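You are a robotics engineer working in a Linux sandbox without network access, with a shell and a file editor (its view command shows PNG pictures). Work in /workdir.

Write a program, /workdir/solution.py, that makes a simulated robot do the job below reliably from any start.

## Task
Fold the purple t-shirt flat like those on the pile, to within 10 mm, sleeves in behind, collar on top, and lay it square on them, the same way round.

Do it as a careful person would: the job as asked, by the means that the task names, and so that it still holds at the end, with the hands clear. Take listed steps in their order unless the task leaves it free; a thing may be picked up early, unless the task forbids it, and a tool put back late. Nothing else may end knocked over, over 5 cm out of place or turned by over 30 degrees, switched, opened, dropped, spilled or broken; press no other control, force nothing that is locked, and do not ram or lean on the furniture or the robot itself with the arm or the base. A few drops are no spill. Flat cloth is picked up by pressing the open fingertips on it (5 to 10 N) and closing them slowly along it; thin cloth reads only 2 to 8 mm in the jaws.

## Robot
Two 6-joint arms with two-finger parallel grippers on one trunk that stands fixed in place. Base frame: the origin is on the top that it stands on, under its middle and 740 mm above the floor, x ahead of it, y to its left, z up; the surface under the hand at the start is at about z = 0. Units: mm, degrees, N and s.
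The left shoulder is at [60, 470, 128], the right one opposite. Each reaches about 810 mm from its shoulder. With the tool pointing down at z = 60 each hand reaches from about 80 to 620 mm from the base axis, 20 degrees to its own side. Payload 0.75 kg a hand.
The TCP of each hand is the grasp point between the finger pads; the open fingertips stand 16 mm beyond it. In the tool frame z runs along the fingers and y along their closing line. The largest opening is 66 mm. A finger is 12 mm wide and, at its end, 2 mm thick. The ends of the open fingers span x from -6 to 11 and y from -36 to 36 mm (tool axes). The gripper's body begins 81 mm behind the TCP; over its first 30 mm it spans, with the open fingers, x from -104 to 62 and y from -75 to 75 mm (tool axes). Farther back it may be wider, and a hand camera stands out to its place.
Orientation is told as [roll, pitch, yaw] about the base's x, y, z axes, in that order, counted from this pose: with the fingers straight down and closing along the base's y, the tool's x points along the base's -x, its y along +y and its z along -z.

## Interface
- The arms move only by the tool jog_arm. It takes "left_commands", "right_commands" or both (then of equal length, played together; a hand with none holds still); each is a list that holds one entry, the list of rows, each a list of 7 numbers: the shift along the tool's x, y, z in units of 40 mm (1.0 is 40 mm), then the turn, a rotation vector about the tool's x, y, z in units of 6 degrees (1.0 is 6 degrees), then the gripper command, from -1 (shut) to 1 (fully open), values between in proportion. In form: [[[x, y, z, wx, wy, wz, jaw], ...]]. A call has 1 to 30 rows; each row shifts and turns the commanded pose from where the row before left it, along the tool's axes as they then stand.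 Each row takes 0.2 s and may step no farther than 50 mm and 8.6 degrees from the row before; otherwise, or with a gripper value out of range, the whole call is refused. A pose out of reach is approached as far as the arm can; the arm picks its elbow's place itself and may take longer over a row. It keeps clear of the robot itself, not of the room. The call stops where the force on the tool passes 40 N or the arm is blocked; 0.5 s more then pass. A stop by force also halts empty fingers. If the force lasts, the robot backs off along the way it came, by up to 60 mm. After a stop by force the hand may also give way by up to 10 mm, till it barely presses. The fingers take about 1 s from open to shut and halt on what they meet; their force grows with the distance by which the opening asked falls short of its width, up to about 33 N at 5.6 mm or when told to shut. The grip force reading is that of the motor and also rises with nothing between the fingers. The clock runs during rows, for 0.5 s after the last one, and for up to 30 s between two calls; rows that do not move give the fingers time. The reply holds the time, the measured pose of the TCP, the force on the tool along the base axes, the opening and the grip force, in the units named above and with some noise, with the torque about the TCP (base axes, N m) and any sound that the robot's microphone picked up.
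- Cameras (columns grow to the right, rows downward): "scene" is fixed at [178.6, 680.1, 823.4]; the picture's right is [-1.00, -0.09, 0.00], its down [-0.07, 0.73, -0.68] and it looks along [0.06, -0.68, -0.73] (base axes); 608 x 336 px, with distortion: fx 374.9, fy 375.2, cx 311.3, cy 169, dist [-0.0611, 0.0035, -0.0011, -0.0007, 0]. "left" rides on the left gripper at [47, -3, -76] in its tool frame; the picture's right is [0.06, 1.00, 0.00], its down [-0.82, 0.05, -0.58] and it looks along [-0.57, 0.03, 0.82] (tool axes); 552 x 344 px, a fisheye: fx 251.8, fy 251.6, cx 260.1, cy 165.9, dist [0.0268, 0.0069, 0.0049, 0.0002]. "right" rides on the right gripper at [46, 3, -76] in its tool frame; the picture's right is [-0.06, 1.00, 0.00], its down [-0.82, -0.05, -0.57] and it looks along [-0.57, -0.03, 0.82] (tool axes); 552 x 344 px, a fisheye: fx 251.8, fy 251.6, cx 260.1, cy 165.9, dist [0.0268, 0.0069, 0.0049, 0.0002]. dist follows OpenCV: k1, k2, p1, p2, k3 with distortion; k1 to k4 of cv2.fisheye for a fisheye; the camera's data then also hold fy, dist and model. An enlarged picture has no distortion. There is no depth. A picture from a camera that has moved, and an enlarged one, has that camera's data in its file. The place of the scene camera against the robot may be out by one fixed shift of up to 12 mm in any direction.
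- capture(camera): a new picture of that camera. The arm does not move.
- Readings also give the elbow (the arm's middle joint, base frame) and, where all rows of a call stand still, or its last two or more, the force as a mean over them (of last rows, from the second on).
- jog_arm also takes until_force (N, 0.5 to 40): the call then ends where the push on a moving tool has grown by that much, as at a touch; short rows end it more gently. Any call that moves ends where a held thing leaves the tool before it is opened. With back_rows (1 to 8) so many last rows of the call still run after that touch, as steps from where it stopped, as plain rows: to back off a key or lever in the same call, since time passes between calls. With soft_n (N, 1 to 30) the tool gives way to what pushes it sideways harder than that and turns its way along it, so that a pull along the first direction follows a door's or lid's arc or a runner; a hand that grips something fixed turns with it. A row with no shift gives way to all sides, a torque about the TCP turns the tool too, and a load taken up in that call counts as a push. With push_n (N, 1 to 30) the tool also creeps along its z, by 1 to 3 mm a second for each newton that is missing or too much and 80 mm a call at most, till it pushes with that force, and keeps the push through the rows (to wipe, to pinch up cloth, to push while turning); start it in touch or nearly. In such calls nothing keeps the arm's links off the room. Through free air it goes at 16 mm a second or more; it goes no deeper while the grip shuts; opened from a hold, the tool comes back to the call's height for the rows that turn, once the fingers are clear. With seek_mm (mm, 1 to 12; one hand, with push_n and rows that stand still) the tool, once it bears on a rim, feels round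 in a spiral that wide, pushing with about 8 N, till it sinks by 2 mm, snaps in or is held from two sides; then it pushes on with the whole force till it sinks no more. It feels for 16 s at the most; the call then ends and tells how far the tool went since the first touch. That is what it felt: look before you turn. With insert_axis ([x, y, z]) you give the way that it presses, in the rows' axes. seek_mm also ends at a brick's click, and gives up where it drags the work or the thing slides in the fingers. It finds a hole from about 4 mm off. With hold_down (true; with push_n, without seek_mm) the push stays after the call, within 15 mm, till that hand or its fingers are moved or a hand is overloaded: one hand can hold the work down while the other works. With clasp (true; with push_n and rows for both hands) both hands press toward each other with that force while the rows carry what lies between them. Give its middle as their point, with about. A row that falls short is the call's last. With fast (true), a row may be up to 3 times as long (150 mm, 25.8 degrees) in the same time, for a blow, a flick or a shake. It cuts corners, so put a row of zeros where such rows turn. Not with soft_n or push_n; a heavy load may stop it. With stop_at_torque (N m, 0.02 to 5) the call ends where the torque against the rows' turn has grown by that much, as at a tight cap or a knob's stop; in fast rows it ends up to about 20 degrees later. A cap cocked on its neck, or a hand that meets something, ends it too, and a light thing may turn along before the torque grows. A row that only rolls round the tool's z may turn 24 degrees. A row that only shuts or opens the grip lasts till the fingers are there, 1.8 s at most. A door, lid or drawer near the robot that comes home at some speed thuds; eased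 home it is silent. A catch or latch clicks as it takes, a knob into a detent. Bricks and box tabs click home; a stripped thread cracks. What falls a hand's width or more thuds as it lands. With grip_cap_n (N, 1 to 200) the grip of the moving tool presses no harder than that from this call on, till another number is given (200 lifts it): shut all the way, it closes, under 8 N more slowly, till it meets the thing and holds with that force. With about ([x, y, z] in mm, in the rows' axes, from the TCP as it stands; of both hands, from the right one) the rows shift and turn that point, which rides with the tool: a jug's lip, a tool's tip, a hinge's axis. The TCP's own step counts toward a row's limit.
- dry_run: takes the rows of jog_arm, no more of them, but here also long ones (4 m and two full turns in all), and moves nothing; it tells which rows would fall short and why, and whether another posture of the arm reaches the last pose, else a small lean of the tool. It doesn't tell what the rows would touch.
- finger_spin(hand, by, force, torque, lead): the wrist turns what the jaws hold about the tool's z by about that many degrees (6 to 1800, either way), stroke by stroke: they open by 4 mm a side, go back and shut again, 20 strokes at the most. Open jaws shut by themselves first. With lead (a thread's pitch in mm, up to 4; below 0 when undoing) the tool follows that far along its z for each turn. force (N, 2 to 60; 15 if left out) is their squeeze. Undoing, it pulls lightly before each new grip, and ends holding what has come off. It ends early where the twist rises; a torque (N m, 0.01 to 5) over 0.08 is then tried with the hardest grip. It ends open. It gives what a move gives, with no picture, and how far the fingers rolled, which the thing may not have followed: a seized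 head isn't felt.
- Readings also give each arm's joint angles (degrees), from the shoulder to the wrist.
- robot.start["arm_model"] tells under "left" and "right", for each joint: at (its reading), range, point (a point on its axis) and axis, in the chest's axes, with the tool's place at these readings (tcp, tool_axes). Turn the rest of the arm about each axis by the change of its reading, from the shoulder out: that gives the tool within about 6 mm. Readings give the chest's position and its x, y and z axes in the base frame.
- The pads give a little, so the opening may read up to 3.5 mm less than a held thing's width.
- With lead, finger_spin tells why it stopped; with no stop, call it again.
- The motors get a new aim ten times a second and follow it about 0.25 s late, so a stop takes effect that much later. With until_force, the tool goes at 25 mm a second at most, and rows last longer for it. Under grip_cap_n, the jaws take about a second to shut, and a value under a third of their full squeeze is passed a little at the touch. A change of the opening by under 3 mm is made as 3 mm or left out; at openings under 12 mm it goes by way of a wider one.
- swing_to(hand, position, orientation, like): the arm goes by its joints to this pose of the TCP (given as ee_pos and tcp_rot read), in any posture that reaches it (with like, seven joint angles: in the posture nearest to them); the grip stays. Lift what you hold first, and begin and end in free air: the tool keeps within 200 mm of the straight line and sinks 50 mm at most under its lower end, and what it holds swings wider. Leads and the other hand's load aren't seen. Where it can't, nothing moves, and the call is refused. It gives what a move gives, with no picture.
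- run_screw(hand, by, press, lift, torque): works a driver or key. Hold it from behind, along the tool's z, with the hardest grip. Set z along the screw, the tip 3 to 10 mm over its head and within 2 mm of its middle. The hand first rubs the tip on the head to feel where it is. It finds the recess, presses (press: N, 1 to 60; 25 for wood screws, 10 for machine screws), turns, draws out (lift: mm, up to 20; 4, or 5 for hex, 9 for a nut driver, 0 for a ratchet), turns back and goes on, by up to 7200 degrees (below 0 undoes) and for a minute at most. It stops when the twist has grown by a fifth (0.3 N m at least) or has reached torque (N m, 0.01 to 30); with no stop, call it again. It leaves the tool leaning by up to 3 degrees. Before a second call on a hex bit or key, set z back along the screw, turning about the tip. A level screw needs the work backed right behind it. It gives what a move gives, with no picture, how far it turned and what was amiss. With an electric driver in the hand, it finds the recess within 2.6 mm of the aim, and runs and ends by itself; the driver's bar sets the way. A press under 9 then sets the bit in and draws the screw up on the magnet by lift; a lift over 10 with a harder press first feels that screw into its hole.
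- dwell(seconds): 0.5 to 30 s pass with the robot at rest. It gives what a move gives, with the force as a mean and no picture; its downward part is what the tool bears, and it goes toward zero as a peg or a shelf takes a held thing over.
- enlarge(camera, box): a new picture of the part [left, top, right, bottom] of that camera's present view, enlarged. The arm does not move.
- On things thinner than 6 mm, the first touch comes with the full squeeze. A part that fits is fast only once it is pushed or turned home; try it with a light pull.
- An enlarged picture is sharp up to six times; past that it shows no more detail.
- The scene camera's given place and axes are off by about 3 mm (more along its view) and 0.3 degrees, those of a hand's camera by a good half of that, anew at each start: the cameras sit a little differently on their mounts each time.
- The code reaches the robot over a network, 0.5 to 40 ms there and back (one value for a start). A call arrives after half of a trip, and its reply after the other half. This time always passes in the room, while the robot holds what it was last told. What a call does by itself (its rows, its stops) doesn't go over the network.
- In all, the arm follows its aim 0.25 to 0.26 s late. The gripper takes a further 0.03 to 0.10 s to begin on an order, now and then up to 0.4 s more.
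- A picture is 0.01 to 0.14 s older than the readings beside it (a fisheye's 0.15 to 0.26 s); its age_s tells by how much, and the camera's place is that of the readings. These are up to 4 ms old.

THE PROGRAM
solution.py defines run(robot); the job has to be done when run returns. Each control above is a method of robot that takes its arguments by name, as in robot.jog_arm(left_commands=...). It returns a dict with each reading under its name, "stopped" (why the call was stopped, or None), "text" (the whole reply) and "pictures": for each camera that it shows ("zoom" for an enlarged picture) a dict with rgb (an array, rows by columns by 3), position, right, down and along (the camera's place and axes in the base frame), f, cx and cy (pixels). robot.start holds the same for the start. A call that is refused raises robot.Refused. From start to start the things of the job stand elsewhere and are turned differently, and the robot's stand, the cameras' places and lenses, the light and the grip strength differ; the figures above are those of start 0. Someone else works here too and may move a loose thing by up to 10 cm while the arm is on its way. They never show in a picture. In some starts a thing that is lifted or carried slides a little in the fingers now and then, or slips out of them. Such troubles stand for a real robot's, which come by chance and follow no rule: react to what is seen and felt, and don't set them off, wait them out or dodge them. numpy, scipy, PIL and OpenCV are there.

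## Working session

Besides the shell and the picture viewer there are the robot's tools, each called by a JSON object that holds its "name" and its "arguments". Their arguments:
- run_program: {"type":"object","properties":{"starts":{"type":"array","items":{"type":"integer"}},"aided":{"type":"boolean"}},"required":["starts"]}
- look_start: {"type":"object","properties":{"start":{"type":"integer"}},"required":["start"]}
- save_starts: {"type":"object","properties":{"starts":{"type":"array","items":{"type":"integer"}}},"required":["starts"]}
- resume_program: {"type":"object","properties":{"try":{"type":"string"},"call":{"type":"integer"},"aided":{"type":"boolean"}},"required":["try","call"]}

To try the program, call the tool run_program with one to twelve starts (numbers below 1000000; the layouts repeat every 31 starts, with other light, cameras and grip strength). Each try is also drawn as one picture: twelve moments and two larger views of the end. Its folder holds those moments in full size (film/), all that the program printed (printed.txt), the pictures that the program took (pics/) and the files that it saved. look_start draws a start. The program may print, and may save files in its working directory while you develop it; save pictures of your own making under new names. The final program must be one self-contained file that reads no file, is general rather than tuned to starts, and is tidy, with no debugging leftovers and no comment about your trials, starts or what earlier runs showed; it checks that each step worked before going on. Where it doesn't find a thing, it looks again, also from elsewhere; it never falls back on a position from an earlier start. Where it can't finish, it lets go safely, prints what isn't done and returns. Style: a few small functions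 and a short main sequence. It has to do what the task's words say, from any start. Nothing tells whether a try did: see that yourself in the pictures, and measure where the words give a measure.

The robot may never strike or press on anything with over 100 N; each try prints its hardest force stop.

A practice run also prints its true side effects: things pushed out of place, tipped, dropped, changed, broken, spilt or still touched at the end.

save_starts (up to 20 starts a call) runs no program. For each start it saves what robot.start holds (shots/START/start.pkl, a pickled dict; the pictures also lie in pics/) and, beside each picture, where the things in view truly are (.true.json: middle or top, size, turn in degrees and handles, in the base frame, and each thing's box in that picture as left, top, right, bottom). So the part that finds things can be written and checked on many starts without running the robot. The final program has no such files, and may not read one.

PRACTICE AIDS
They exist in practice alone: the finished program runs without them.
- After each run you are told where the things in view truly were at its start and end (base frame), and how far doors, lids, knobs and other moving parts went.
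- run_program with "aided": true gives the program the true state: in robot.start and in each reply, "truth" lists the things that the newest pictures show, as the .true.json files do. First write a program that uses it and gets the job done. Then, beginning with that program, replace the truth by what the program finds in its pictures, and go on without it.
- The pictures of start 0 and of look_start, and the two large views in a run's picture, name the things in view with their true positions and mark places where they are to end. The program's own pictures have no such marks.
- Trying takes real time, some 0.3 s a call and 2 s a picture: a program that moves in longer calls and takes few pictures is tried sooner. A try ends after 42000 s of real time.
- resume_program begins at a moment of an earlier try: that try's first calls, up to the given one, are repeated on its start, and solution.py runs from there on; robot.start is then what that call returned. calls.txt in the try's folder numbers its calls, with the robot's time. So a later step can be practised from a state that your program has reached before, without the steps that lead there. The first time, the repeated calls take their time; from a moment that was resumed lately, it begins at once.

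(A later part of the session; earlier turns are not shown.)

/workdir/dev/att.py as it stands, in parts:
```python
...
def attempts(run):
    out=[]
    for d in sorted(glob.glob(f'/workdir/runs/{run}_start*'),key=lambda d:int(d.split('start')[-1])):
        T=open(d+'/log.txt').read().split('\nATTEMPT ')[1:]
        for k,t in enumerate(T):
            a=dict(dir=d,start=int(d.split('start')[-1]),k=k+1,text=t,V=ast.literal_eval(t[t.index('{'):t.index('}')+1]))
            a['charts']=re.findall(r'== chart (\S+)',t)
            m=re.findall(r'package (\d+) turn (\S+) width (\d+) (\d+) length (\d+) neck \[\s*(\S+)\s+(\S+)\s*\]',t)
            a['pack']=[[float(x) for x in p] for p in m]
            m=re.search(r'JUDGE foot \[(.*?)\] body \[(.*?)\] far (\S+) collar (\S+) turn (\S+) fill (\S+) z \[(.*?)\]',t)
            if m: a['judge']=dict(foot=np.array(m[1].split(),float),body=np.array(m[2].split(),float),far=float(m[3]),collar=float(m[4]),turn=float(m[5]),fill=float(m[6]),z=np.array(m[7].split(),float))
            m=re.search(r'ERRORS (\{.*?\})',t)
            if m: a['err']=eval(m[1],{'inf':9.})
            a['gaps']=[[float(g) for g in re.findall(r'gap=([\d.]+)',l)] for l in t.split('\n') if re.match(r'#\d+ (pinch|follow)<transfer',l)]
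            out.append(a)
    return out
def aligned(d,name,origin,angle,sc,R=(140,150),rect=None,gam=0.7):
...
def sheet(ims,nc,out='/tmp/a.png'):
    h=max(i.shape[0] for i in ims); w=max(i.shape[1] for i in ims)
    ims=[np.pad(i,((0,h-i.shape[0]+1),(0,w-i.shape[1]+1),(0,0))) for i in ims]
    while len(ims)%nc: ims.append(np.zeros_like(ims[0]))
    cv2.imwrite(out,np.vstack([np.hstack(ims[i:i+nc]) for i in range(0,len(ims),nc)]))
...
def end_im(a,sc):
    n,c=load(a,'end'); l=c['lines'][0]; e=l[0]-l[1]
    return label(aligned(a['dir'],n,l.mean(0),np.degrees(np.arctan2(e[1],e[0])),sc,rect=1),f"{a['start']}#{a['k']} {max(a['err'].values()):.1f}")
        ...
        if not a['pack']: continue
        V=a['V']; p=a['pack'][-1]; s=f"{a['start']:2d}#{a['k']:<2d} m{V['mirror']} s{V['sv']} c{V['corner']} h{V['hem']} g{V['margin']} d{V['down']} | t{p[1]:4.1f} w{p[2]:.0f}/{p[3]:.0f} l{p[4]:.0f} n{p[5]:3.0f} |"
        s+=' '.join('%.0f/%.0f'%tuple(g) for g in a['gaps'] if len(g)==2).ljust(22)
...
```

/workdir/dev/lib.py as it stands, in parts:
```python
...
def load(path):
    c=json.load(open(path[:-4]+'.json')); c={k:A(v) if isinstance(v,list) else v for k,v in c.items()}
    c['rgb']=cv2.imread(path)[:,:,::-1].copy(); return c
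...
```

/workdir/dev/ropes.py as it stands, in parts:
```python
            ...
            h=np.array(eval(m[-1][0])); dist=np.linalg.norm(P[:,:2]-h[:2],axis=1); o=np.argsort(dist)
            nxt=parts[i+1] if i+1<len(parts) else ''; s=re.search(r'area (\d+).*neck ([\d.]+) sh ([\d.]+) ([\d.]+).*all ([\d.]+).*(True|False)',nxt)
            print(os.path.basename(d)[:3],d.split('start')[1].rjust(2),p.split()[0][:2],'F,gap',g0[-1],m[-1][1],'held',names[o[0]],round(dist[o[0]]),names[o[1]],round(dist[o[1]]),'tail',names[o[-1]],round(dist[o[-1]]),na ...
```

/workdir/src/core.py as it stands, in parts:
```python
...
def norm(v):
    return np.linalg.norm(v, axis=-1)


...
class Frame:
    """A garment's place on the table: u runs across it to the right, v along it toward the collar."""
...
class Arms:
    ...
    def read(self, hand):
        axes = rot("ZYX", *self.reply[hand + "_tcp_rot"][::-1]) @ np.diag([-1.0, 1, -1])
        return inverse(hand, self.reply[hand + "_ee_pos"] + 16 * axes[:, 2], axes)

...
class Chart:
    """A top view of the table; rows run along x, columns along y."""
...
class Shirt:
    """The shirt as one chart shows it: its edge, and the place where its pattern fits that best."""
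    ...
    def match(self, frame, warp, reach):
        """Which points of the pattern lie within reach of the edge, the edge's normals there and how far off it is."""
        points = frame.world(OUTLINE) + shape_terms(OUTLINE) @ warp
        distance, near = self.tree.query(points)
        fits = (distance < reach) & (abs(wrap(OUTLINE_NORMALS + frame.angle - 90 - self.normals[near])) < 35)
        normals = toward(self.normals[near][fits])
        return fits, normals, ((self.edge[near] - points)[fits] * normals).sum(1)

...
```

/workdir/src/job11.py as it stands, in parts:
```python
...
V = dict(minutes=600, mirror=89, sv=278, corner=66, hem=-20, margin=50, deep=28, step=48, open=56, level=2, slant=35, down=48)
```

```bash
cd /workdir/dev; cat > t11.py <<'E'
from att import *
import time
for a in attempts(sys.argv[1]):
    if sys.argv[1]=='031' and a['start']==20 and 2<a['k']<24: continue
    t0=time.mktime(time.strptime(a['text'][:24])); m=re.findall(r'(?:ERRORS.*|END) ((?:Sun|Mon) .*2027)',a['text']); t1=time.mktime(time.strptime(m[0]))
    code=dict(heap='.',loosen='L',rope='',corners='C',shoulders='S',smooth="'",hem='H',sleeve='s',corner='c',package='P',end='E',missed='m',endr='')
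    print(f"{a['start']:2d}#{a['k']:<2d} {(t1-t0)/60:4.0f} min", ''.join(code[c.split('_')[1]] for c in a['charts'])[:70])
E
python3 t11.py 035; echo; python3 t11.py 031 | cut -c1-60 | paste - - | column -t -s$'\t'
python3 - <<'E'
t=open('att.py').read()
t=t.replace("""m{V['mirror']} s{V['sv']} c{V['corner']} h{V['hem']} g{V['margin']} d{V['down']} |""","""{list(V.values())} |""")
open('att.py','w').write(t)
E
python3 att.py 035
```

```text
 4#1    75 min .LCLLCS.scscPE
 4#2    80 min .LLCS.scscPE
 4#3   117 min .LCCLC.C.LCS..L
10#1   272 min .LCCCCLCLLCHCS'S'CCS'S'CCCCL
13#1    95 min .LCSS'CS'.S'scscPE
13#2   190 min .LCHCS'..LCCCCS'S'CS'scscPE
17#1   256 min .LCLC.CLCS.S.LCS.S.LLCLCLLCCHC
18#1    47 min .LCS'scscPE
18#2    18 min .
19#1    74 min .LCLCHS'scscPE
19#2    83 min .LLCS'S'scscPE
19#3   107 min .LCHCSS'CS'scscPmPE
21#1    68 min .LCSCS'scscPE
21#2   205 min .LCLCCC..LCCLL.LCCC
24#1    58 min .LCS'S'scscPE
24#2   160 min .LCCHS'S'CCCCS'scscPE
24#3    62 min .LCLLC
25#1    80 min .LCCCS'scscPE
25#2    92 min .LCCS'..scscPE
25#3   118 min .LCLCCLCS'.S'scscPE
26#1   108 min .LCLCLCHS'scscPE
26#2   163 min .LCCCSCCCLC.LC
27#1   219 min .LCCCHCCCS'S'CCCCS'scscPmPE
27#2    56 min .LCHC
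28#1   256 min .LCCLCLCLCSCCLCLCCCHS'S'scscPE

 4#1  [37, 30, 66, 16] | t 0.2 w186/186 l215 n  6 |8/8 6/7 6/7           | W192 dW  6 du  4 near116 far122 col -2 t -0.5 f0.92 max 0.9
 4#2  [37, 30, 70, 24] | t-2.2 w179/179 l211 n  5 |9/8 7/7 7/8           | W177 dW -2 du -1 near114 far116 col-12 t  2.1 f0.91 max 1.5
13#1  [31, 22, 70, 16] | t 1.4 w188/188 l203 n -6 |7/7 6/7 6/7           | W193 dW  5 du  5 near100 far126 col  6 t -1.7 f0.92 max 1.3
13#2  [37, 22, 70, 24] | t 1.4 w196/196 l211 n -1 |8/7 7/7 7/7           | W196 dW  0 du -3 near122 far119 col  2 t  0.8 f0.88 max 1.4
18#1  [31, 22, 66, 16] | t 1.2 w183/190 l218 n -3 |8/6 7/5 7/4           | W194 dW  4 du -5 near106 far128 col -1 t  3.0 f0.93 max 1.1
19#1  [31, 22, 66, 16] | t 2.8 w181/181 l210 n  1 |8/8 7/7 7/7           | W184 dW  3 du  5 near108 far129 col  6 t -2.5 f0.94 max 1.1
19#2  [37, 22, 66, 24] | t 2.6 w186/187 l209 n 12 |7/7 6/6 5/6           | W194 dW  7 du -4 near113 far123 col -6 t  0.7 f0.91 max 0.9
19#3  [37, 22, 66, 16] | t-0.3 w184/184 l206 n 18 |8/5 8/7 7/7 7/7       | W192 dW  8 du  3 near114 far126 col  1 t -1.5 f0.88 max 1.4
21#1  [37, 30, 66, 24] | t 1.7 w169/174 l219 n  2 |10/7 8/6 8/6          
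24#1  [31, 30, 66, 16] | t-1.0 w182/187 l214 n  3 |7/7 6/6 6/7           | W197 dW 10 du -2 near119 far114 col-12 t  5.6 f0.90 max 1.9
24#2  [31, 22, 70, 24] | t 1.2 w187/187 l213 n -5 |7/7 6/7 5/7           | W205 dW 18 du -1 near119 far113 col  8 t -1.1 f0.93 max 2.9
25#1  [31, 30, 70, 16] | t 1.5 w192/192 l205 n  2 |9/8 8/7 7/7           | W188 dW -4 du  2 near107 far119 col -4 t  1.2 f0.87 max 1.1
25#2  [37, 30, 70, 24] | t 1.4 w188/188 l210 n  1 |8/8 7/7 7/7           
25#3  [37, 30, 66, 16] | t 0.5 w180/184 l206 n -4 |9/9 7/8 8/8           | W182 dW -2 du  7 near110 far111 col 20 t -4.9 f0.93 max 0.9
26#1  [37, 22, 66, 24] | t 9.0 w185/185 l212 n  6 |8/9 7/8 8/8           | W185 dW -0 du  2 near113 far119 col-17 t  4.5 f0.94 max 0.9
27#1  [37, 22, 66, 16] | t 0.9 w187/188 l216 n -1 |7/5 7/7 6/7 6/6       | W187 dW -1 du -3 near118 far134 col -7 t  2.3 f0.90 max 2.7
28#1  [37, 22, 66, 24] | t-3.3 w183/183 l209 n -2 |8/8 7/8 7/8           | W190 dW  7 du -1 near120 far122 col-12 t  2.1 f0.91 max 1.6bash: column: command not found
```

```bash
cd /workdir/dev; python3 t11.py 031 | cut -c1-60 | paste - - | expand -t 62; cd ../runs; grep -h "JUDGE no" 035_start*/log.txt; sed -n '/^ERRORS/,$p' 035_start18/log.txt | grep -E "^shirt|== chart|Letting|pinch<" | cut -c1-210 | head -30
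```

```text
 0#1   117 min .LCLCLCCHSSSCS'scscPE                           0#2    45 min .LLCS'scscPE
 0#3   122 min .LCSCLCCCSS'S'CSCSCCCL                          1#1    68 min .LCSS'S'CS'scscPE
 1#2   138 min .LCCLCLCLCCS'S'S'CS'scscPE                      1#3    48 min .LCCHS'scscPE
 2#1    47 min .LCS'S'.scscPE                                  2#2    71 min .LLLLCCHS'S'.scscPE
 2#3    53 min .LC.SC.S'scscPE                                 2#4    37 min .LCCS's
 2#5    12 min .CS's                                           2#6    52 min .CS'S..CCS'scscPE
 3#1    58 min .LCS'S'S'scscPmPmPE                             3#2    68 min .LCCHCS'S'S'scscPE
 3#3    41 min .LCS'S'scsc                                     3#4   102 min .LCC.LCLLCLLCS'S'S'scscPE
11#1    88 min .LCS'S'S'CS'S'.CS'scsc                         11#2    60 min .LLCHS'.CS'S'scscPE
11#3    97 min .LCCHCSCCS'S'.scscPE                           11#4    43 min .LCCLLCS'.S'C
12#1    45 min .LCS'scscPE                                    12#2    55 min .LCCS'S'S'scscPE
12#3    40 min .LLCS'S'scscPE                                 12#4    70 min .LCCS'S'S'CS'scscPE
12#5    59 min .LCCCCHS'scscPE                                14#1   120 min .LCLCCLCS'S'S'CCS'S'scscPE
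14#2    95 min .LCCCCLCSCSS'scscPE                            14#3    69 min .LCLCCS'S'S'CS'scscPE
20#1    48 min .LCS'S'scscPE                                  20#2    31 min .LCS.....................
20#24   72 min ..............SCCS'S'S'CS'scscPE               20#25   47 min .LC..LCS'S'S'C
21#1    69 min .LCCHCS'scscPmPmPm                             21#2    57 min .LLCSS'S'CS'scscPE
21#3    67 min .LCCSCS'scscPE                                 21#4    65 min .LCCCS'S'scscPmPmPm
24#1    76 min .LCLCCS'S'scscPE                               24#2    83 min .LCCHCS'S'S'CS'S'scscPE
24#3    68 min .LCCHS'S'S'scscPE                              24#4    56 min .LCLCS'S'S'C.C
26#1    45 min .LCS'scscPE                                    26#2    65 min .LC.CCHS'S'scscPE
26#3    55 min .LCCS'S'S'scscPE                               26#4    99 min .LCCHCS'S'S'CCS'scscPmPE
27#1    46 min .LCS'scscPmPmPm                                27#2    80 min .LLCLCSCS'S'S'scscPE
27#3    68 min .LCCS'S'S'CS'sc                                27#4    21 min .S'S'scscPE
27#5    70 min .LCCSCCS'SS'CSS                                
JUDGE no print 6930
JUDGE no print 6012
Letting go: the shirt is not in view
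#238 touch<pinch<carry<drag_out t=432.8 dt=3.5 real=2 | r p=[143, -303, 134] F=[1, -1, 2] gap=42.9
#239 touch<pinch<carry<drag_out t=433.9 dt=1.1 real=12 | r p=[144, -294, 100] F=[0, 0, 2] gap=42.9
#240 pinch<carry<drag_out<take_back t=435.7 dt=1.8 real=47 | r p=[144, -293, 94] F=[-1, 0, 2] gap=0.0
Letting go: the pinch caught nothing
#244 touch<pinch<carry<drag_out t=444.4 dt=3.5 real=2 | r p=[139, -298, 123] F=[-1, 1, 2] gap=43.8
#245 touch<pinch<carry<drag_out t=445.5 dt=1.1 real=18 | r p=[140, -293, 90] F=[-1, 0, 4] gap=44.1
#246 pinch<carry<drag_out<take_back t=447.8 dt=2.3 real=89 | r p=[141, -292, 85] F=[0, 0, 4] gap=0.0
Letting go: the pinch caught nothing
#250 touch<pinch<carry<drag_out t=456.3 dt=3.6 real=7 | r p=[123, -228, 118] F=[0, 0, 2] gap=42.9
#251 touch<pinch<carry<drag_out t=457.4 dt=1.1 real=30 | r p=[128, -223, 88] F=[-1, -2, 14] gap=42.9
#252 pinch<carry<drag_out<take_back t=463.3 dt=5.9 real=312 | r p=[130, -220, 88] F=[-1, -4, 26] gap=7.8
== chart 14_heap after call 261 {'centre': [350.0, 259.0, 31.0], 'top_z': 101.0, 'own_corners': [[319.0, 244.0, 2.0], [315.0, 177.0, 10.0], [401.0, 256.0, 58.0], [357.0, 228.0, 50.0]], 'lies_open': 0.17, 'neck'
shirt 2 [83.3 28.7] angle 45 shear -1 area 16644.0 neck 0.87 sh 0.00 0.50 hem 0.00 sides 0.00 0.00 all 0.12 sleeves 0.00 0.00 False
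#262 touch<pinch<carry<drag_out t=484.4 dt=4.3 real=3 | l p=[290, 510, 305] F=[2, -1, 2] gap=66.0 | r p=[188, -208, 119] F=[0, 1, 1] gap=44.1
#263 touch<pinch<carry<drag_out t=485.8 dt=1.4 real=1 | r p=[189, -205, 82] F=[0, 0, 2] gap=44.1
#264 pinch<carry<drag_out<take_back t=487.5 dt=1.7 real=3 | r p=[188, -204, 75] F=[-1, 1, 4] gap=0.0
Letting go: the pinch caught nothing
#268 touch<pinch<carry<drag_out t=496.3 dt=3.7 real=2 | r p=[45, -238, 116] F=[-1, 0, 2] gap=43.2
#269 touch<pinch<carry<drag_out t=497.4 dt=1.1 real=1 | r p=[48, -232, 83] F=[0, 0, 2] gap=43.2
#270 pinch<carry<drag_out<take_back t=499.2 dt=1.8 real=3 | r p=[47, -232, 76] F=[-1, 0, 4] gap=0.0
Letting go: the pinch caught nothing
#274 touch<pinch<carry<drag_out t=508.1 dt=3.7 real=3 | r p=[105, -152, 118] F=[1, 1, 2] gap=43.2
#275 touch<pinch<carry<drag_out t=509.3 dt=1.2 real=1 | r p=[104, -151, 81] F=[0, 0, 1] gap=43.2
#276 pinch<carry<drag_out<take_back t=511.0 dt=1.7 real=4 | r p=[103, -150, 75] F=[-1, 0, 9] gap=0.0
Letting go: the pinch caught nothing
#280 touch<pinch<carry<drag_out t=520.0 dt=3.3 real=2 | r p=[184, -267, 120] F=[0, 1, 1] gap=43.5
#281 touch<pinch<carry<drag_out t=521.3 dt=1.3 real=1 | r p=[187, -264, 82] F=[-1, 1, 2] gap=43.5
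#282 pinch<carry<drag_out<take_back t=523.1 dt=1.8 real=3 | r p=[187, -262, 76] F=[-2, 2, 5] gap=0.0
Letting go: the pinch caught nothing
```

```bash
cd /workdir/dev; cat > t7.py <<'E'
from att import *
A=[a for a in attempts(sys.argv[1]) if a['pack'] and any(c.endswith('end') for c in a['charts'])]
sheet([end_im(a,0.95) for a in A],6)
E
python3 t7.py 035
```

```text
(no output)
```

View /tmp/a.png

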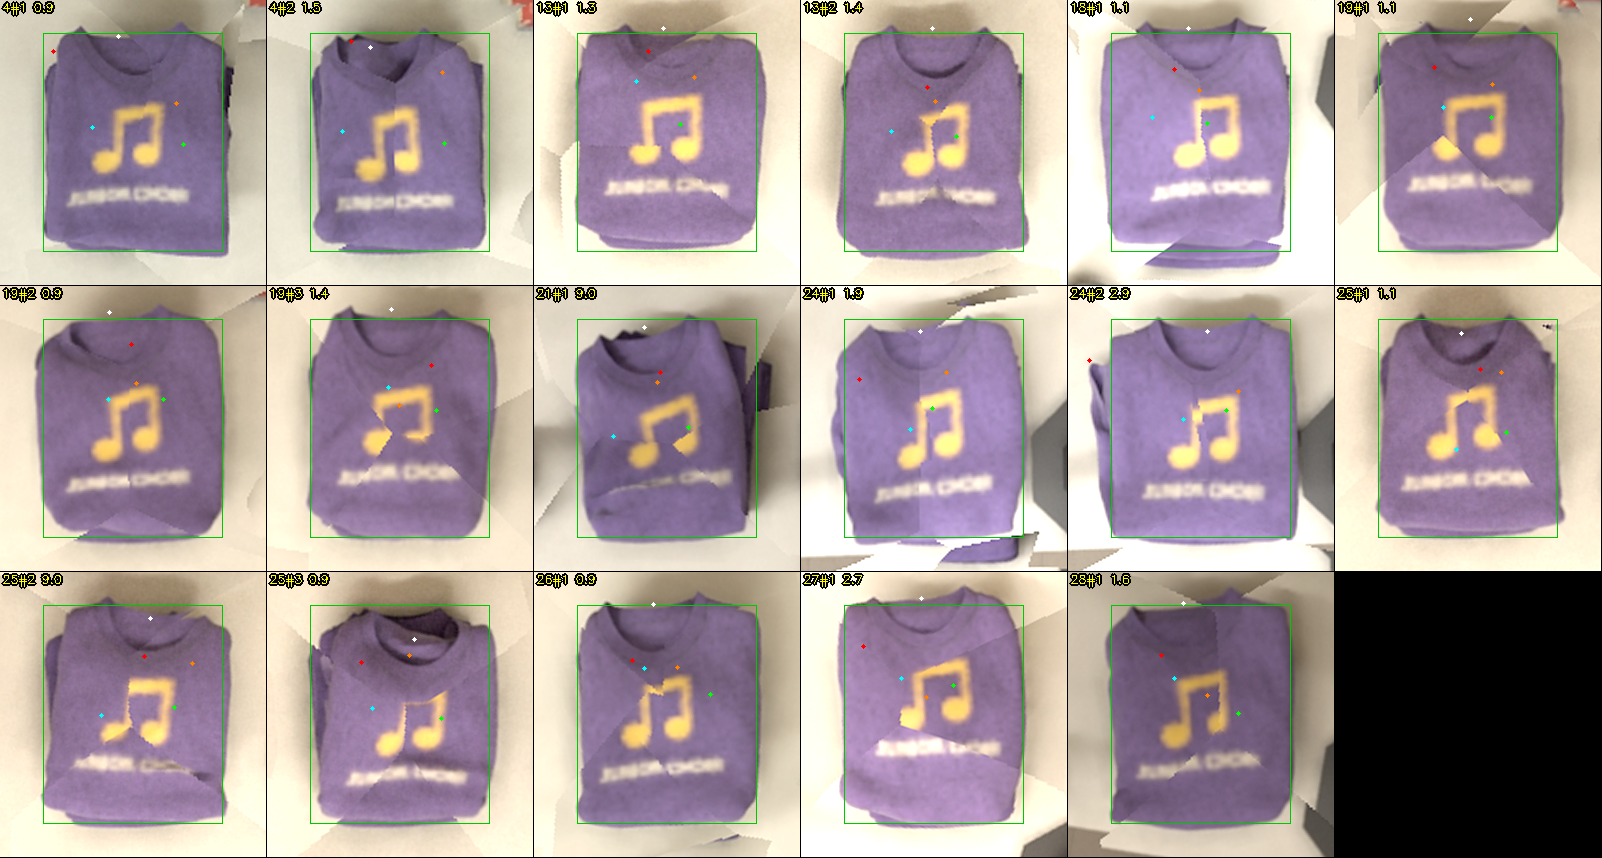

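```bash
cd /workdir/dev; cat charts.py; cat > t19.py <<'E'
from att import *
import collections
for run in ('031','035'):
    T=collections.Counter(); N=collections.Counter(); ST=collections.Counter()
    for d in glob.glob(f'/workdir/runs/{run}_start*'):
        for l in open(d+'/log.txt'):
            m=re.match(r'#\d+ (\S+) t=\S+ dt=(\S+) real=(\d+)',l)
            if m: T[m[1]]+=int(m[3]); N[m[1]]+=1; ST[m[1]]+=float(m[2])
    print(run,sum(T.values())/60/12,'min per start in jog calls')
    for k,v in T.most_common(16): print(f'  {k:50s} n={N[k]:4d} total {v/60:5.0f} min  mean {v/N[k]:4.0f} s  sim {ST[k]/N[k]:.1f} s  ratio {v/ST[k]:.1f}')
E
python3 t19.py
```

```text
"""charts.py RUN scale ncol [x0,x1,y0,y1] start:pattern ...  -> /tmp/a.png (x up, y left)"""
import sys,glob,pickle,numpy as np,cv2,os,re
run=sys.argv[1]; sc=float(sys.argv[2]); nc=int(sys.argv[3]); win=sys.argv[4]; ims=[]
for a in sys.argv[5:]:
    s,pat=(a.split(':')+['*'])[:2]; r=run
    if '/' in s: r,s=s.split('/')
    d=f'/workdir/runs/{r}_start{s}' if r!='m' else f'/tmp/m_start{s}'
    fs=[f for f in sorted(glob.glob(d+'/c[0-9]*.pkl')) if pat=='*' or re.search(pat,os.path.basename(f)[1:-4])]
    if os.environ.get('LAST'): fs=fs[-int(os.environ['LAST']):]
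    for f in fs:
        c=pickle.load(open(f,'rb')); H,W=c['seen'].shape; cell=c.get('cell',2.)
        if win=='all': x0,y0=c['corner']; x1,y1=x0+H*cell,y0+W*cell
        elif win[0]=='c':
            R=float(win[1:]); m=np.concatenate([np.reshape(l,(-1,2)) for l in c['lines']]) if c['lines'] else np.array([c['corner']+np.array([H,W])*cell/2]); m=(m.min(0)+m.max(0))/2; x0,x1,y0,y1=m[0]-R,m[0]+R,m[1]-R,m[1]+R
        else: x0,x1,y0,y1=map(float,win.split(','))
        h,w=int((x1-x0)*sc),int((y1-y0)*sc)
        M=np.float32([[-1/sc/cell,0,(y1-c['corner'][1])/cell],[0,-1/sc/cell,(x1-c['corner'][0])/cell]])
        src=c['rgb'][:,:,::-1]
        if sc*cell<0.8: src=cv2.GaussianBlur(src,(0,0),0.35/(sc*cell))
        im=cv2.warpAffine(src,M,(w,h),flags=cv2.WARP_INVERSE_MAP|cv2.INTER_LINEAR)
        g=float(os.environ.get('GAM',0.8)); im=(255*(im/255.)**g).astype(np.uint8)
        px=lambda p:np.c_[(y1-np.atleast_2d(p)[:,1])*sc,(x1-np.atleast_2d(p)[:,0])*sc].round().astype(np.int32)
        if not os.environ.get('NOL'):
            for l in c['lines']: cv2.polylines(im,[px(l)],True,(0,200,0),1)
        for m in c['marks']: cv2.drawMarker(im,tuple(px(m)[0]),(0,255,255),0,9)
        if not os.environ.get('NOG'):
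            log=open(d+'/log.txt').read().split('== chart '+os.path.basename(f)[1:-4])[1].split('== chart')[0]
            for g in re.findall(r"'(left|right)': \(array\(\[\s*(-?\d+)\.,\s*(-?\d+)\.\]\), (-?\d+)",log):
                p=np.array(g[1:3],float); e=np.array([np.cos(np.radians(float(g[3]))),np.sin(np.radians(float(g[3])))])
                col=(0,255,255) if g[0]=='left' else (255,0,255); cv2.line(im,tuple(px(p)[0]),tuple(px(p+35*e)[0]),col,1); cv2.circle(im,tuple(px(p)[0]),3,col,1)
        t=c['truth']
        if t and not os.environ.get('NOT'):
            for k,p in enumerate(t['own_corners']+[t['neck']]): cv2.circle(im,tuple(px(p)[0]),2,[(0,0,255),(0,128,255),(255,255,0),(0,255,0),(255,255,255)][k],-1)
        if c['pile'] and os.environ.get('PILE'):
            p=c['pile']; a=np.radians(p['yaw']); R=np.array([[np.cos(a),np.sin(a)],[-np.sin(a),np.cos(a)]])
            cv2.polylines(im,[px(np.array([[1,1],[1,-1],[-1,-1],[-1,1]])*[94.5,114.5]@R+p['centre'][:2])],True,(0,0,255),1)
        n=f"{s} {os.path.basename(f)[1:-4]}"+(f" z{t['top_z']:.0f}" if t else '')
        cv2.putText(im,n,(2,11),0,0.4,(0,0,0),3); cv2.putText(im,n,(2,11),0,0.4,(0,255,255),1); ims.append(im)
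    if os.environ.get('ROW'):
        while len(ims)%nc: ims.append(np.zeros_like(ims[0]))
h=max(i.shape[0] for i in ims); w=max(i.shape[1] for i in ims)
ims=[np.pad(i,((0,h-i.shape[0]+1),(0,w-i.shape[1]+1),(0,0))) for i in ims]
while len(ims)%nc: ims.append(np.zeros_like(ims[0]))
cv2.imwrite(os.environ.get('OUT','/tmp/a.png'),np.vstack([np.hstack(ims[i:i+nc]) for i in range(0,len(ims),nc)]))
031 266.28472222222223 min per start in jog calls
  follow<stretch<lay                                 n= 741 total   358 min  mean   29 s  sim 2.2 s  ratio 13.4
  carry<drag_out<lay_by_corners                      n= 326 total   314 min  mean   58 s  sim 4.3 s  ratio 13.4
  touch<pinch<lay_by_corners<unfold                  n= 293 total   230 min  mean   47 s  sim 3.4 s  ratio 13.7
  take<cover<lay_by_corners<unfold                   n= 222 total   188 min  mean   51 s  sim 3.6 s  ratio 14.0
  pinch<carry<drag_out<lay_by_corners                n= 165 total   173 min  mean   63 s  sim 4.2 s  ratio 15.0
  carry<drag_out<loosen                              n= 116 total   159 min  mean   82 s  sim 4.1 s  ratio 20.2
  pinch<lay_by_corners<unfold<attempt                n= 145 total   159 min  mean   66 s  sim 4.1 s  ratio 16.0
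  follow<lay<lay_by_shoulders                        n= 139 total   132 min  mean   57 s  sim 4.9 s  ratio 11.6
  follow<lay<lay_by_corners                          n= 145 total   116 min  mean   48 s  sim 3.3 s  ratio 14.7
  follow<transfer<retry                              n=  70 total    92 min  mean   78 s  sim 4.4 s  ratio 17.9
  take<cover<look<look_round                         n=2146 total    79 min  mean    2 s  sim 2.9 s  ratio 0.8
  touch<pinch<carry<drag_out                         n= 568 total    79 min  mean    8 s  sim 3.2 s  ratio 2.6
  pinch<take<lay_by_shoulders<unfold                 n= 150 total    78 min  mean   31 s  sim 2.2 s  ratio 14.3
  rise<slide<smooth<lay_by_shoulders                 n= 235 total    77 min  mean   20 s  sim 2.0 s  ratio 9.8
  pinch<carry<drag_out<loosen                        n=  58 total    70 min  mean   72 s  sim 2.9 s  ratio 24.5
  pinch<carry<drag_out<take_back                     n=  43 total    60 min  mean   84 s  sim 3.8 s  ratio 21.9
035 250.3125 min per start in jog calls
  carry<drag_out<lay_by_corners                      n= 262 total   382 min  mean   88 s  sim 4.2 s  ratio 20.7
  follow<stretch<lay                                 n= 416 total   308 min  mean   44 s  sim 2.0 s  ratio 22.0
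  touch<pinch<lay_by_corners<unfold                  n= 225 total   276 min  mean   73 s  sim 3.5 s  ratio 21.3
  take<cover<lay_by_corners<unfold                   n= 199 total   259 min  mean   78 s  sim 3.7 s  ratio 21.2
  pinch<carry<drag_out<lay_by_corners                n= 131 total   199 min  mean   91 s  sim 4.2 s  ratio 21.8
  pinch<lay_by_corners<unfold<attempt                n= 111 total   174 min  mean   94 s  sim 3.9 s  ratio 24.0
  carry<drag_out<loosen                              n=  88 total   146 min  mean  100 s  sim 4.0 s  ratio 24.8
  follow<lay<lay_by_corners                          n= 110 total   141 min  mean   77 s  sim 3.3 s  ratio 22.9
  touch<pinch<carry<drag_out                         n= 429 total    85 min  mean   12 s  sim 3.2 s  ratio 3.7
  rise<release<lay<lay_by_corners                    n= 110 total    74 min  mean   40 s  sim 2.1 s  ratio 19.6
  follow<lay<lay_by_shoulders                        n=  45 total    74 min  mean   99 s  sim 4.9 s  ratio 20.1
  follow<transfer<retry                              n=  34 total    73 min  mean  129 s  sim 4.2 s  ratio 30.7
  pinch<carry<drag_out<loosen                        n=  44 total    72 min  mean   98 s  sim 3.2 s  ratio 30.6
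  pinch<carry<drag_out<take_back                     n=  30 total    56 min  mean  112 s  sim 3.3 s  ratio 33.8
  pinch<take<lay_by_shoulders<unfold                 n=  62 total    50 min  mean   48 s  sim 2.1 s  ratio 23.3
  take<cover<look<look_round                         n= 577 total    44 min  mean    5 s  sim 3.2 s  ratio 1.4
```

```bash
cd /workdir/dev; NOL=1 PILE=1 python3 charts.py 035 0.26 8 30,640,-180,640 '10:heap|loosen|corners|rope' '28:^(0|1|2).*(heap|loosen|corners|rope)'; python3 -c "
import cv2; print(cv2.imread('/tmp/a.png').shape)"
```

```text
(1272, 1712, 3)
```

View /tmp/a.png

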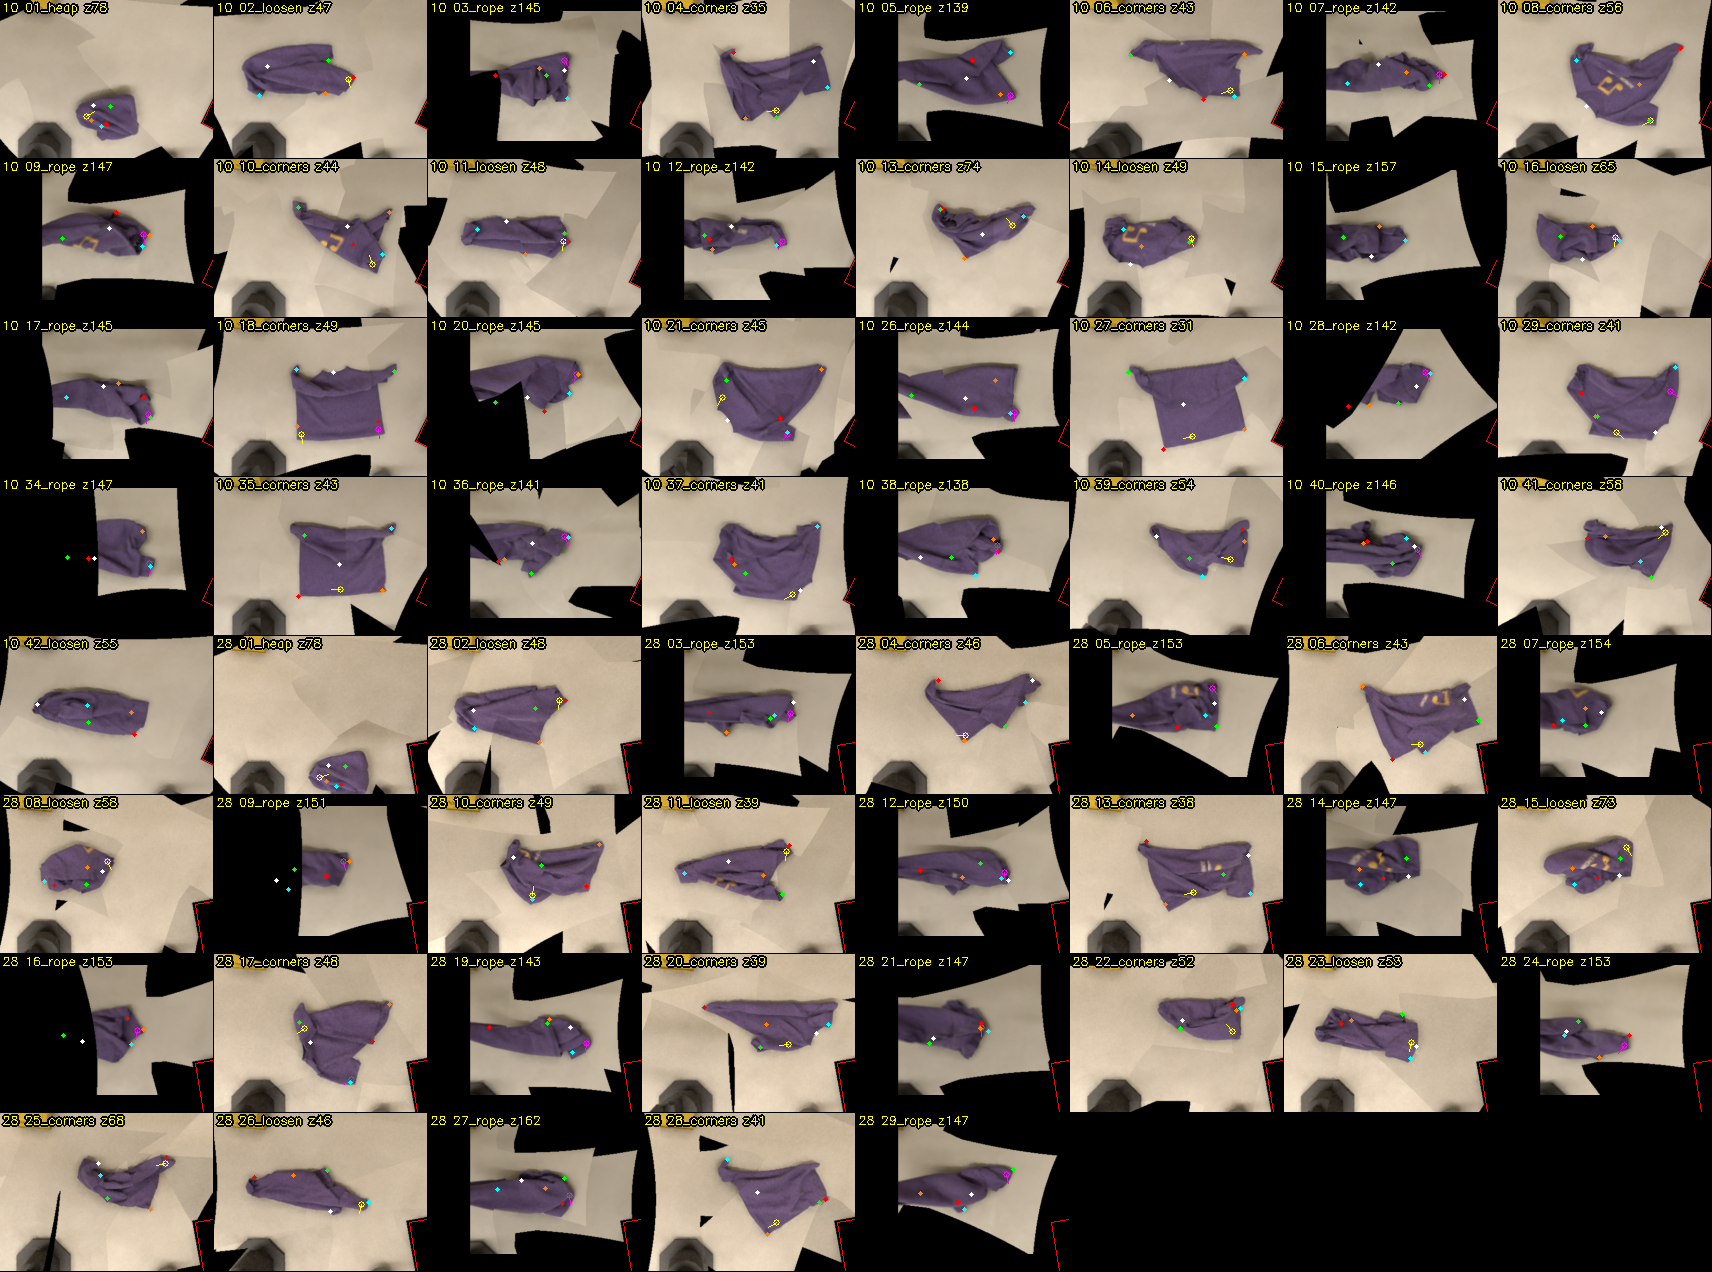

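```bash
cd /workdir/dev; cat > csteps.py <<'E'
"""all corner steps of the batches, with charts"""
import glob,re,pickle,numpy as np,os
def steps(runs=('031','035')):
    out=[]
    for run in runs:
        for d in sorted(glob.glob(f'/workdir/runs/{run}_start*')):
            parts=re.split(r'== chart (\S+) after call',open(d+'/log.txt').read()); names,texts=parts[1::2],parts[2::2]
            for i,n in enumerate(names):
                out.append(dict(run=run,start=int(d.split('start')[-1]),dir=d,name=n,kind=n.split('_')[1],text=texts[i],i=i,names=names,
                    grips=[(g[0],np.array(g[1:3],float),float(g[3])) for g in re.findall(r"'(left|right)': \(array\(\[\s*(-?\d+)\.,\s*(-?\d+)\.\]\), (-?\d+)",texts[i])]))
    for k,s in enumerate(out):
        s['prev']=out[k-1] if s['i'] else None; s['next']=out[k+1] if s['i']+1<len(s['names']) else None
    return out
def chart(s):
    if 'c' not in s: s['c']=pickle.load(open(f"{s['dir']}/c{s['name']}.pkl",'rb'))
    return s['c']
def keys(s):
    t=chart(s)['truth']; return np.array(t['own_corners']+[t['neck']])
def lab(s,p,r=48):
    d=np.linalg.norm(keys(s)[:,:2]-p,axis=1); return ''.join('HHSSN'[k] for k in np.argsort(d) if d[k]<(r if k<4 else 62)) or '-'
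E
cat > t20.py <<'E'
from csteps import *
import collections
C=collections.defaultdict(list); D=collections.defaultdict(list); E=collections.defaultdict(list)
for s in steps():
    if s['kind']!='rope' or not s['next'] or not s['next']['next']: continue
    p=s['prev']; a=lab(p,p['grips'][-1][1]); b=lab(s,s['grips'][0][1]) if s['grips'] and s['next']['kind']=='corners' else 'x'
    ok=s['next']['kind']=='corners' and s['next']['next']['kind'] in('shoulders','hem')
    C[a,b].append(ok); D[s['run'],p['kind']].append(ok); E[p['kind'],a].append(ok)
for T in (C,D,E):
    for k,v in sorted(T.items(),key=lambda kv:(-len(kv[1]) if T is C else kv[0])): 
        if len(v)>1: print(k,f'{sum(v)}/{len(v)}',end=';  ')
    print('\n')
E
python3 t20.py
```

```text
('S', 'H') 38/56;  ('H', 'S') 22/41;  ('S', 'S') 14/25;  ('H', 'N') 1/18;  ('-', 'S') 6/16;  ('-', 'x') 0/12;  ('S', 'SH') 5/10;  ('S', '-') 6/8;  ('S', 'HS') 6/7;  ('-', 'H') 4/7;  ('N', 'H') 0/6;  ('S', 'x') 0/6;  ('H', 'SN') 0/6;  ('H', 'x') 0/5;  ('H', '-') 0/5;  ('-', 'HS') 1/5;  ('N', 'x') 0/5;  ('-', 'N') 1/4;  ('-', 'SH') 1/4;  ('SN', 'H') 1/4;  ('HS', 'x') 0/3;  ('-', '-') 1/3;  ('-', 'HH') 0/2;  ('HS', 'N') 0/2;  ('N', 'HH') 0/2;  ('SH', 'S') 1/2;  ('-', 'SN') 2/2;  ('SH', 'x') 0/2;  ('HS', 'S') 0/2;  ('HH', 'x') 0/2;  ('-', 'HHS') 0/2;  

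('031', 'corners') 29/48;  ('031', 'heap') 4/6;  ('031', 'hem') 5/5;  ('031', 'loosen') 22/74;  ('031', 'shoulders') 5/11;  ('031', 'smooth') 11/14;  ('035', 'corners') 12/50;  ('035', 'heap') 0/2;  ('035', 'hem') 3/4;  ('035', 'loosen') 18/59;  ('035', 'shoulders') 1/3;  ('035', 'smooth') 3/7;  

('corners', '-') 7/32;  ('corners', 'H') 6/15;  ('corners', 'HS') 0/2;  ('corners', 'N') 0/4;  ('corners', 'S') 27/43;  ('heap', 'H') 0/2;  ('heap', 'S') 4/6;  ('hem', 'S') 8/9;  ('loosen', '-') 5/22;  ('loosen', 'H') 15/54;  ('loosen', 'HH') 1/3;  ('loosen', 'HS') 0/5;  ('loosen', 'N') 0/9;  ('loosen', 'S') 16/28;  ('loosen', 'SH') 1/4;  ('loosen', 'SN') 2/6;  ('shoulders', 'H') 2/4;  ('shoulders', 'S') 4/10;  ('smooth', '-') 4/4;  ('smooth', 'S') 10/17;  
```

```bash
cd /workdir/dev; cat > t21.py <<'E'
from csteps import *
for s in steps():
    if 'take_back' not in s['text']: continue
    m=re.findall(r'pinch<carry<drag_out<take_back t=\S+ dt=(\S+) real=(\d+) \| r p=\[.*?, .*?, (\d+)\] F=\[.*?, .*?, (-?\d+)\] gap=(\S+)',s['text'])
    n=s['next']; mv=''
    if n and chart(n)['pile'] and chart(s)['pile']: mv=np.subtract(chart(n)['pile']['centre'],chart(s)['pile']['centre'])[:2]
    z=re.search(r' z \[(.*?)\]',s['text'])
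    print(s['run'],s['start'],s['name'],z and z[1],' '.join(f'(z{c} F{d} g{e} {b}s)' for a,b,c,d,e in m),mv, n and re.search(r'area (\d+)',n['text'])[1], n and ''.join(x.split('_')[1][0].upper() for x in s['names'][s['i']+2:s['i']+7] if 'rope' not in x))
E
python3 t21.py | cut -c1-200
```

```text
031 0 26_end 32.9 25.2 31.6 (z90 F2 g0.0 82s) (z84 F10 g7.0 126s) [0. 0.] 26956 LLC
031 0 40_end 33.  28.6 24.  (z89 F3 g2.1 61s) [0. 0.] 30708 LCS
031 1 19_end 31.6 28.5 32.1 (z96 F2 g0.0 39s) (z87 F2 g0.0 47s) (z87 F11 g7.5 77s) [0. 0.] 19628 LCC
031 1 53_end 27.  30.2 28.7 (z94 F1 g0.0 29s) (z88 F3 g3.9 97s) [0. 0.] 29844 LCC
031 11 47_end 27.5 29.9 34.  (z93 F2 g2.5 128s) [0. 0.] 39528 LCC
031 11 72_end 22.9 23.3 30.7 (z93 F1 g2.5 101s) [0. 0.] 34592 LCC
031 12 12_end 38.2 31.9 33.8 (z89 F2 g3.8 107s) [0. 0.] 38092 LCC
031 12 30_end 25.8 31.8 26.3 (z90 F2 g0.0 25s) (z82 F7 g2.1 39s) [0. 0.] 36828 LLC
031 12 46_end 32.8 22.4 24.  (z90 F4 g6.6 112s) [0. 0.] 21724 LCC
031 12 68_end 33.8 27.6 29.  (z90 F3 g4.5 127s) [0. 0.] 34352 LCC
031 14 33_end 25.7 25.9 30.9 (z94 F1 g1.8 37s) [0. 0.] 36284 LCC
031 14 58_end 28.5 18.5 23.9 (z92 F1 g0.0 37s) (z85 F6 g6.2 122s) [0. 0.] 31216 LCL
031 2 15_end 29.8 31.5 27.  (z89 F2 g0.0 100s) (z86 F13 g3.3 59s) [0. 0.] 22740 LLL
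031 2 39_end 34.4 30.7 32.5 (z90 F3 g4.0 38s) [0. 0.] 27936 LCHS
031 2 56_end 31.3 27.8 33.8 (z90 F4 g3.5 81s) [0. 0.] 24148 LCC
031 20 14_end 24.8 25.3 23.4 (z89 F2 g0.0 97s) (z86 F14 g7.5 138s) [0. 0.] 37204 LCSH
031 20 600_end 35.9 33.1 32.9 (z89 F5 g4.5 86s) [0. 0.] 25792 LCH
031 21 42_end 30.1 30.  32.4 (z93 F2 g6.5 58s) [0. 0.] 21132 LCC
031 21 59_end None (z94 F1 g0.0 149s) (z86 F5 g2.7 115s) [1. 0.] 32092 LCC
031 24 19_end 27.3 30.6 33.  (z92 F3 g1.7 46s) [0. 0.] 41676 LCC
031 24 46_end 30.2 34.9 28.5 (z93 F2 g0.0 28s) (z85 F11 g3.5 172s) [0. 0.] 39720 LCC
031 24 65_end 19.9 29.1 31.7 (z91 F2 g0.0 40s) (z83 F11 g2.9 166s) [0. 0.] 33124 LCL
031 26 12_end 27.8 24.5 30.5 (z88 F2 g2.2 39s) [0. 0.] 40968 LCH
031 26 32_end 31.8 30.2 31.3 (z90 F4 g6.5 45s) [0. 0.] 23080 LCC
031 26 50_end 31.9 30.7 27.4 (z91 F2 g0.0 39s) (z81 F4 g1.8 62s) [0. 0.] 36216 LCC
031 27 40_end 32.3 30.9 28.8 (z88 F5 g7.7 69s) [0. 0.] 23708 LCC
031 27 69_end 32.4 28.9 32.1 (z87 F6 g8.0 123s) [0. 0.] 22796 LCC
031 3 20_end 30.8 26.6 29.9 (z94 F1 g0.0 54s) (z86 F7 g7.3 202s) [0. 0.] 34120 LCC
031 3 41_end 26.  31.1 25.1 (z94 F2 g0.0 35s) (z85 F4 g3.8 161s) [0. 0.] 30880 LCSS
035 13 21_end 27.8 22.9 28.2 (z92 F4 g4.1 110s) [0. 0.] 26008 LCH
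035 18 13_end 27.7 25.9 32.2 (z94 F2 g0.0 47s) (z85 F4 g0.0 89s) (z88 F26 g7.8 312s) [0. 0.] 16644 
035 18 14_heap None (z75 F4 g0.0 3s) (z76 F4 g0.0 3s) (z75 F9 g0.0 4s) (z76 F5 g0.0 3s)  None None
035 19 18_end 29.7 34.3 30.8 (z90 F1 g0.0 57s) (z85 F7 g5.1 228s) [0. 0.] 30588 LLC
035 19 35_end 30.2 32.7 30.4 (z91 F1 g0.0 137s) (z85 F5 g2.2 86s) [0. 0.] 40308 LCH
035 21 16_end None (z95 F2 g0.0 43s) (z85 F3 g2.0 69s) [0. 0.] 39316 LCL
035 24 15_end 27.4 25.9 26.2 (z90 F1 g0.0 171s) (z84 F14 g5.5 269s) [0. 0.] 34176 LCC
035 24 43_end 26.  24.4 26.8 (z90 F1 g0.6 168s) (z83 F11 g5.8 217s) [0. 0.] 32452 LCL
035 25 17_end 34.1 27.4 30.5 (z91 F1 g0.0 199s) (z83 F2 g0.0 58s) (z86 F24 g6.8 137s) [0. 0.] 26240 LCC
035 25 34_end None (z91 F1 g1.9 75s) [0. 0.] 33516 LCL
035 26 21_end 26.3 24.4 25.2 (z91 F0 g0.0 52s) (z83 F6 g4.7 194s) [0. 0.] 31812 LCC
035 27 39_end 28.9 35.  26.9 (z93 F2 g0.0 35s) (z84 F4 g0.0 79s) (z88 F22 g6.4 302s) [0. 0.] 25844 LCH
035 4 19_end 27.6 28.  26.2 (z93 F2 g0.0 51s) (z86 F6 g2.5 68s) [0. 0.] 38040 LLC
035 4 34_end 39.  31.7 30.5 (z92 F3 g5.3 92s) [0. 0.] 25132 LCC
```

```bash
cd /workdir/dev; cat > cands.py <<'E'
from csteps import *
import sim; S=sim.load()
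from scipy.spatial import cKDTree
from scipy import ndimage
class B: frame=S.Frame(np.zeros(2),0); warp=np.zeros((5,2))
def shirt(s,full=False):
    c=chart(s); return S.Shirt(S.Chart(c['corner'],c['rgb'],c['seen']),None if full else B)
def blunt(sh,r): return cKDTree(sh.points).query_ball_point(sh.edge,r,return_length=True)*4/(np.pi*r*r)*360
def peaks(sh,r=35,lim=150):
    b=ndimage.gaussian_filter1d(blunt(sh,r),1,mode='wrap')
    return np.nonzero((b==ndimage.minimum_filter1d(b,13,mode='wrap'))&(b<lim))[0],b
def label(s,p):
    K=keys(s); d=np.linalg.norm(K[:,:2]-p,axis=1); return ''.join('HHSSN'[k] for k in np.argsort(d) if d[k]<(32 if k<4 else 68)) or '-'
E
cat > t22.py <<'E'
from cands import *
import cv2,sys,att
kind=sys.argv[1]; ims=[]
for s in steps():
    if s['kind']!=kind or not s['next'] or s['next']['kind'] not in('rope','loosen'): continue
    m=re.search(r'area (\S+) neck (\S+) sh (\S+) (\S+) .* all (\S+)',s['text']); a,n,s1,s2,al=map(float,m.groups())
    if (n>.45 and s1+s2>1.1 and a>60000) or al>.65: continue
    sh=shirt(s); mid=(sh.points.min(0)+sh.points.max(0))/2; sc=.38
    im=att.aligned(s['dir'],s['name'],mid,0,sc,R=(275,185),gam=.8)
    g=s['grips'][-1][1]-mid; cv2.circle(im,(int((275-g[1])*sc),int((185-g[0])*sc)),5,(0,255,255),1)
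    ims.append(att.label(im,f"{s['run'][1:]}/{s['start']} {s['name'][:3]} {a/1000:.0f}k"))
print(len(ims)); k=int(sys.argv[2]); att.sheet(ims[k:k+56],8)
E
python3 t22.py corners 0
```

```text
97
```

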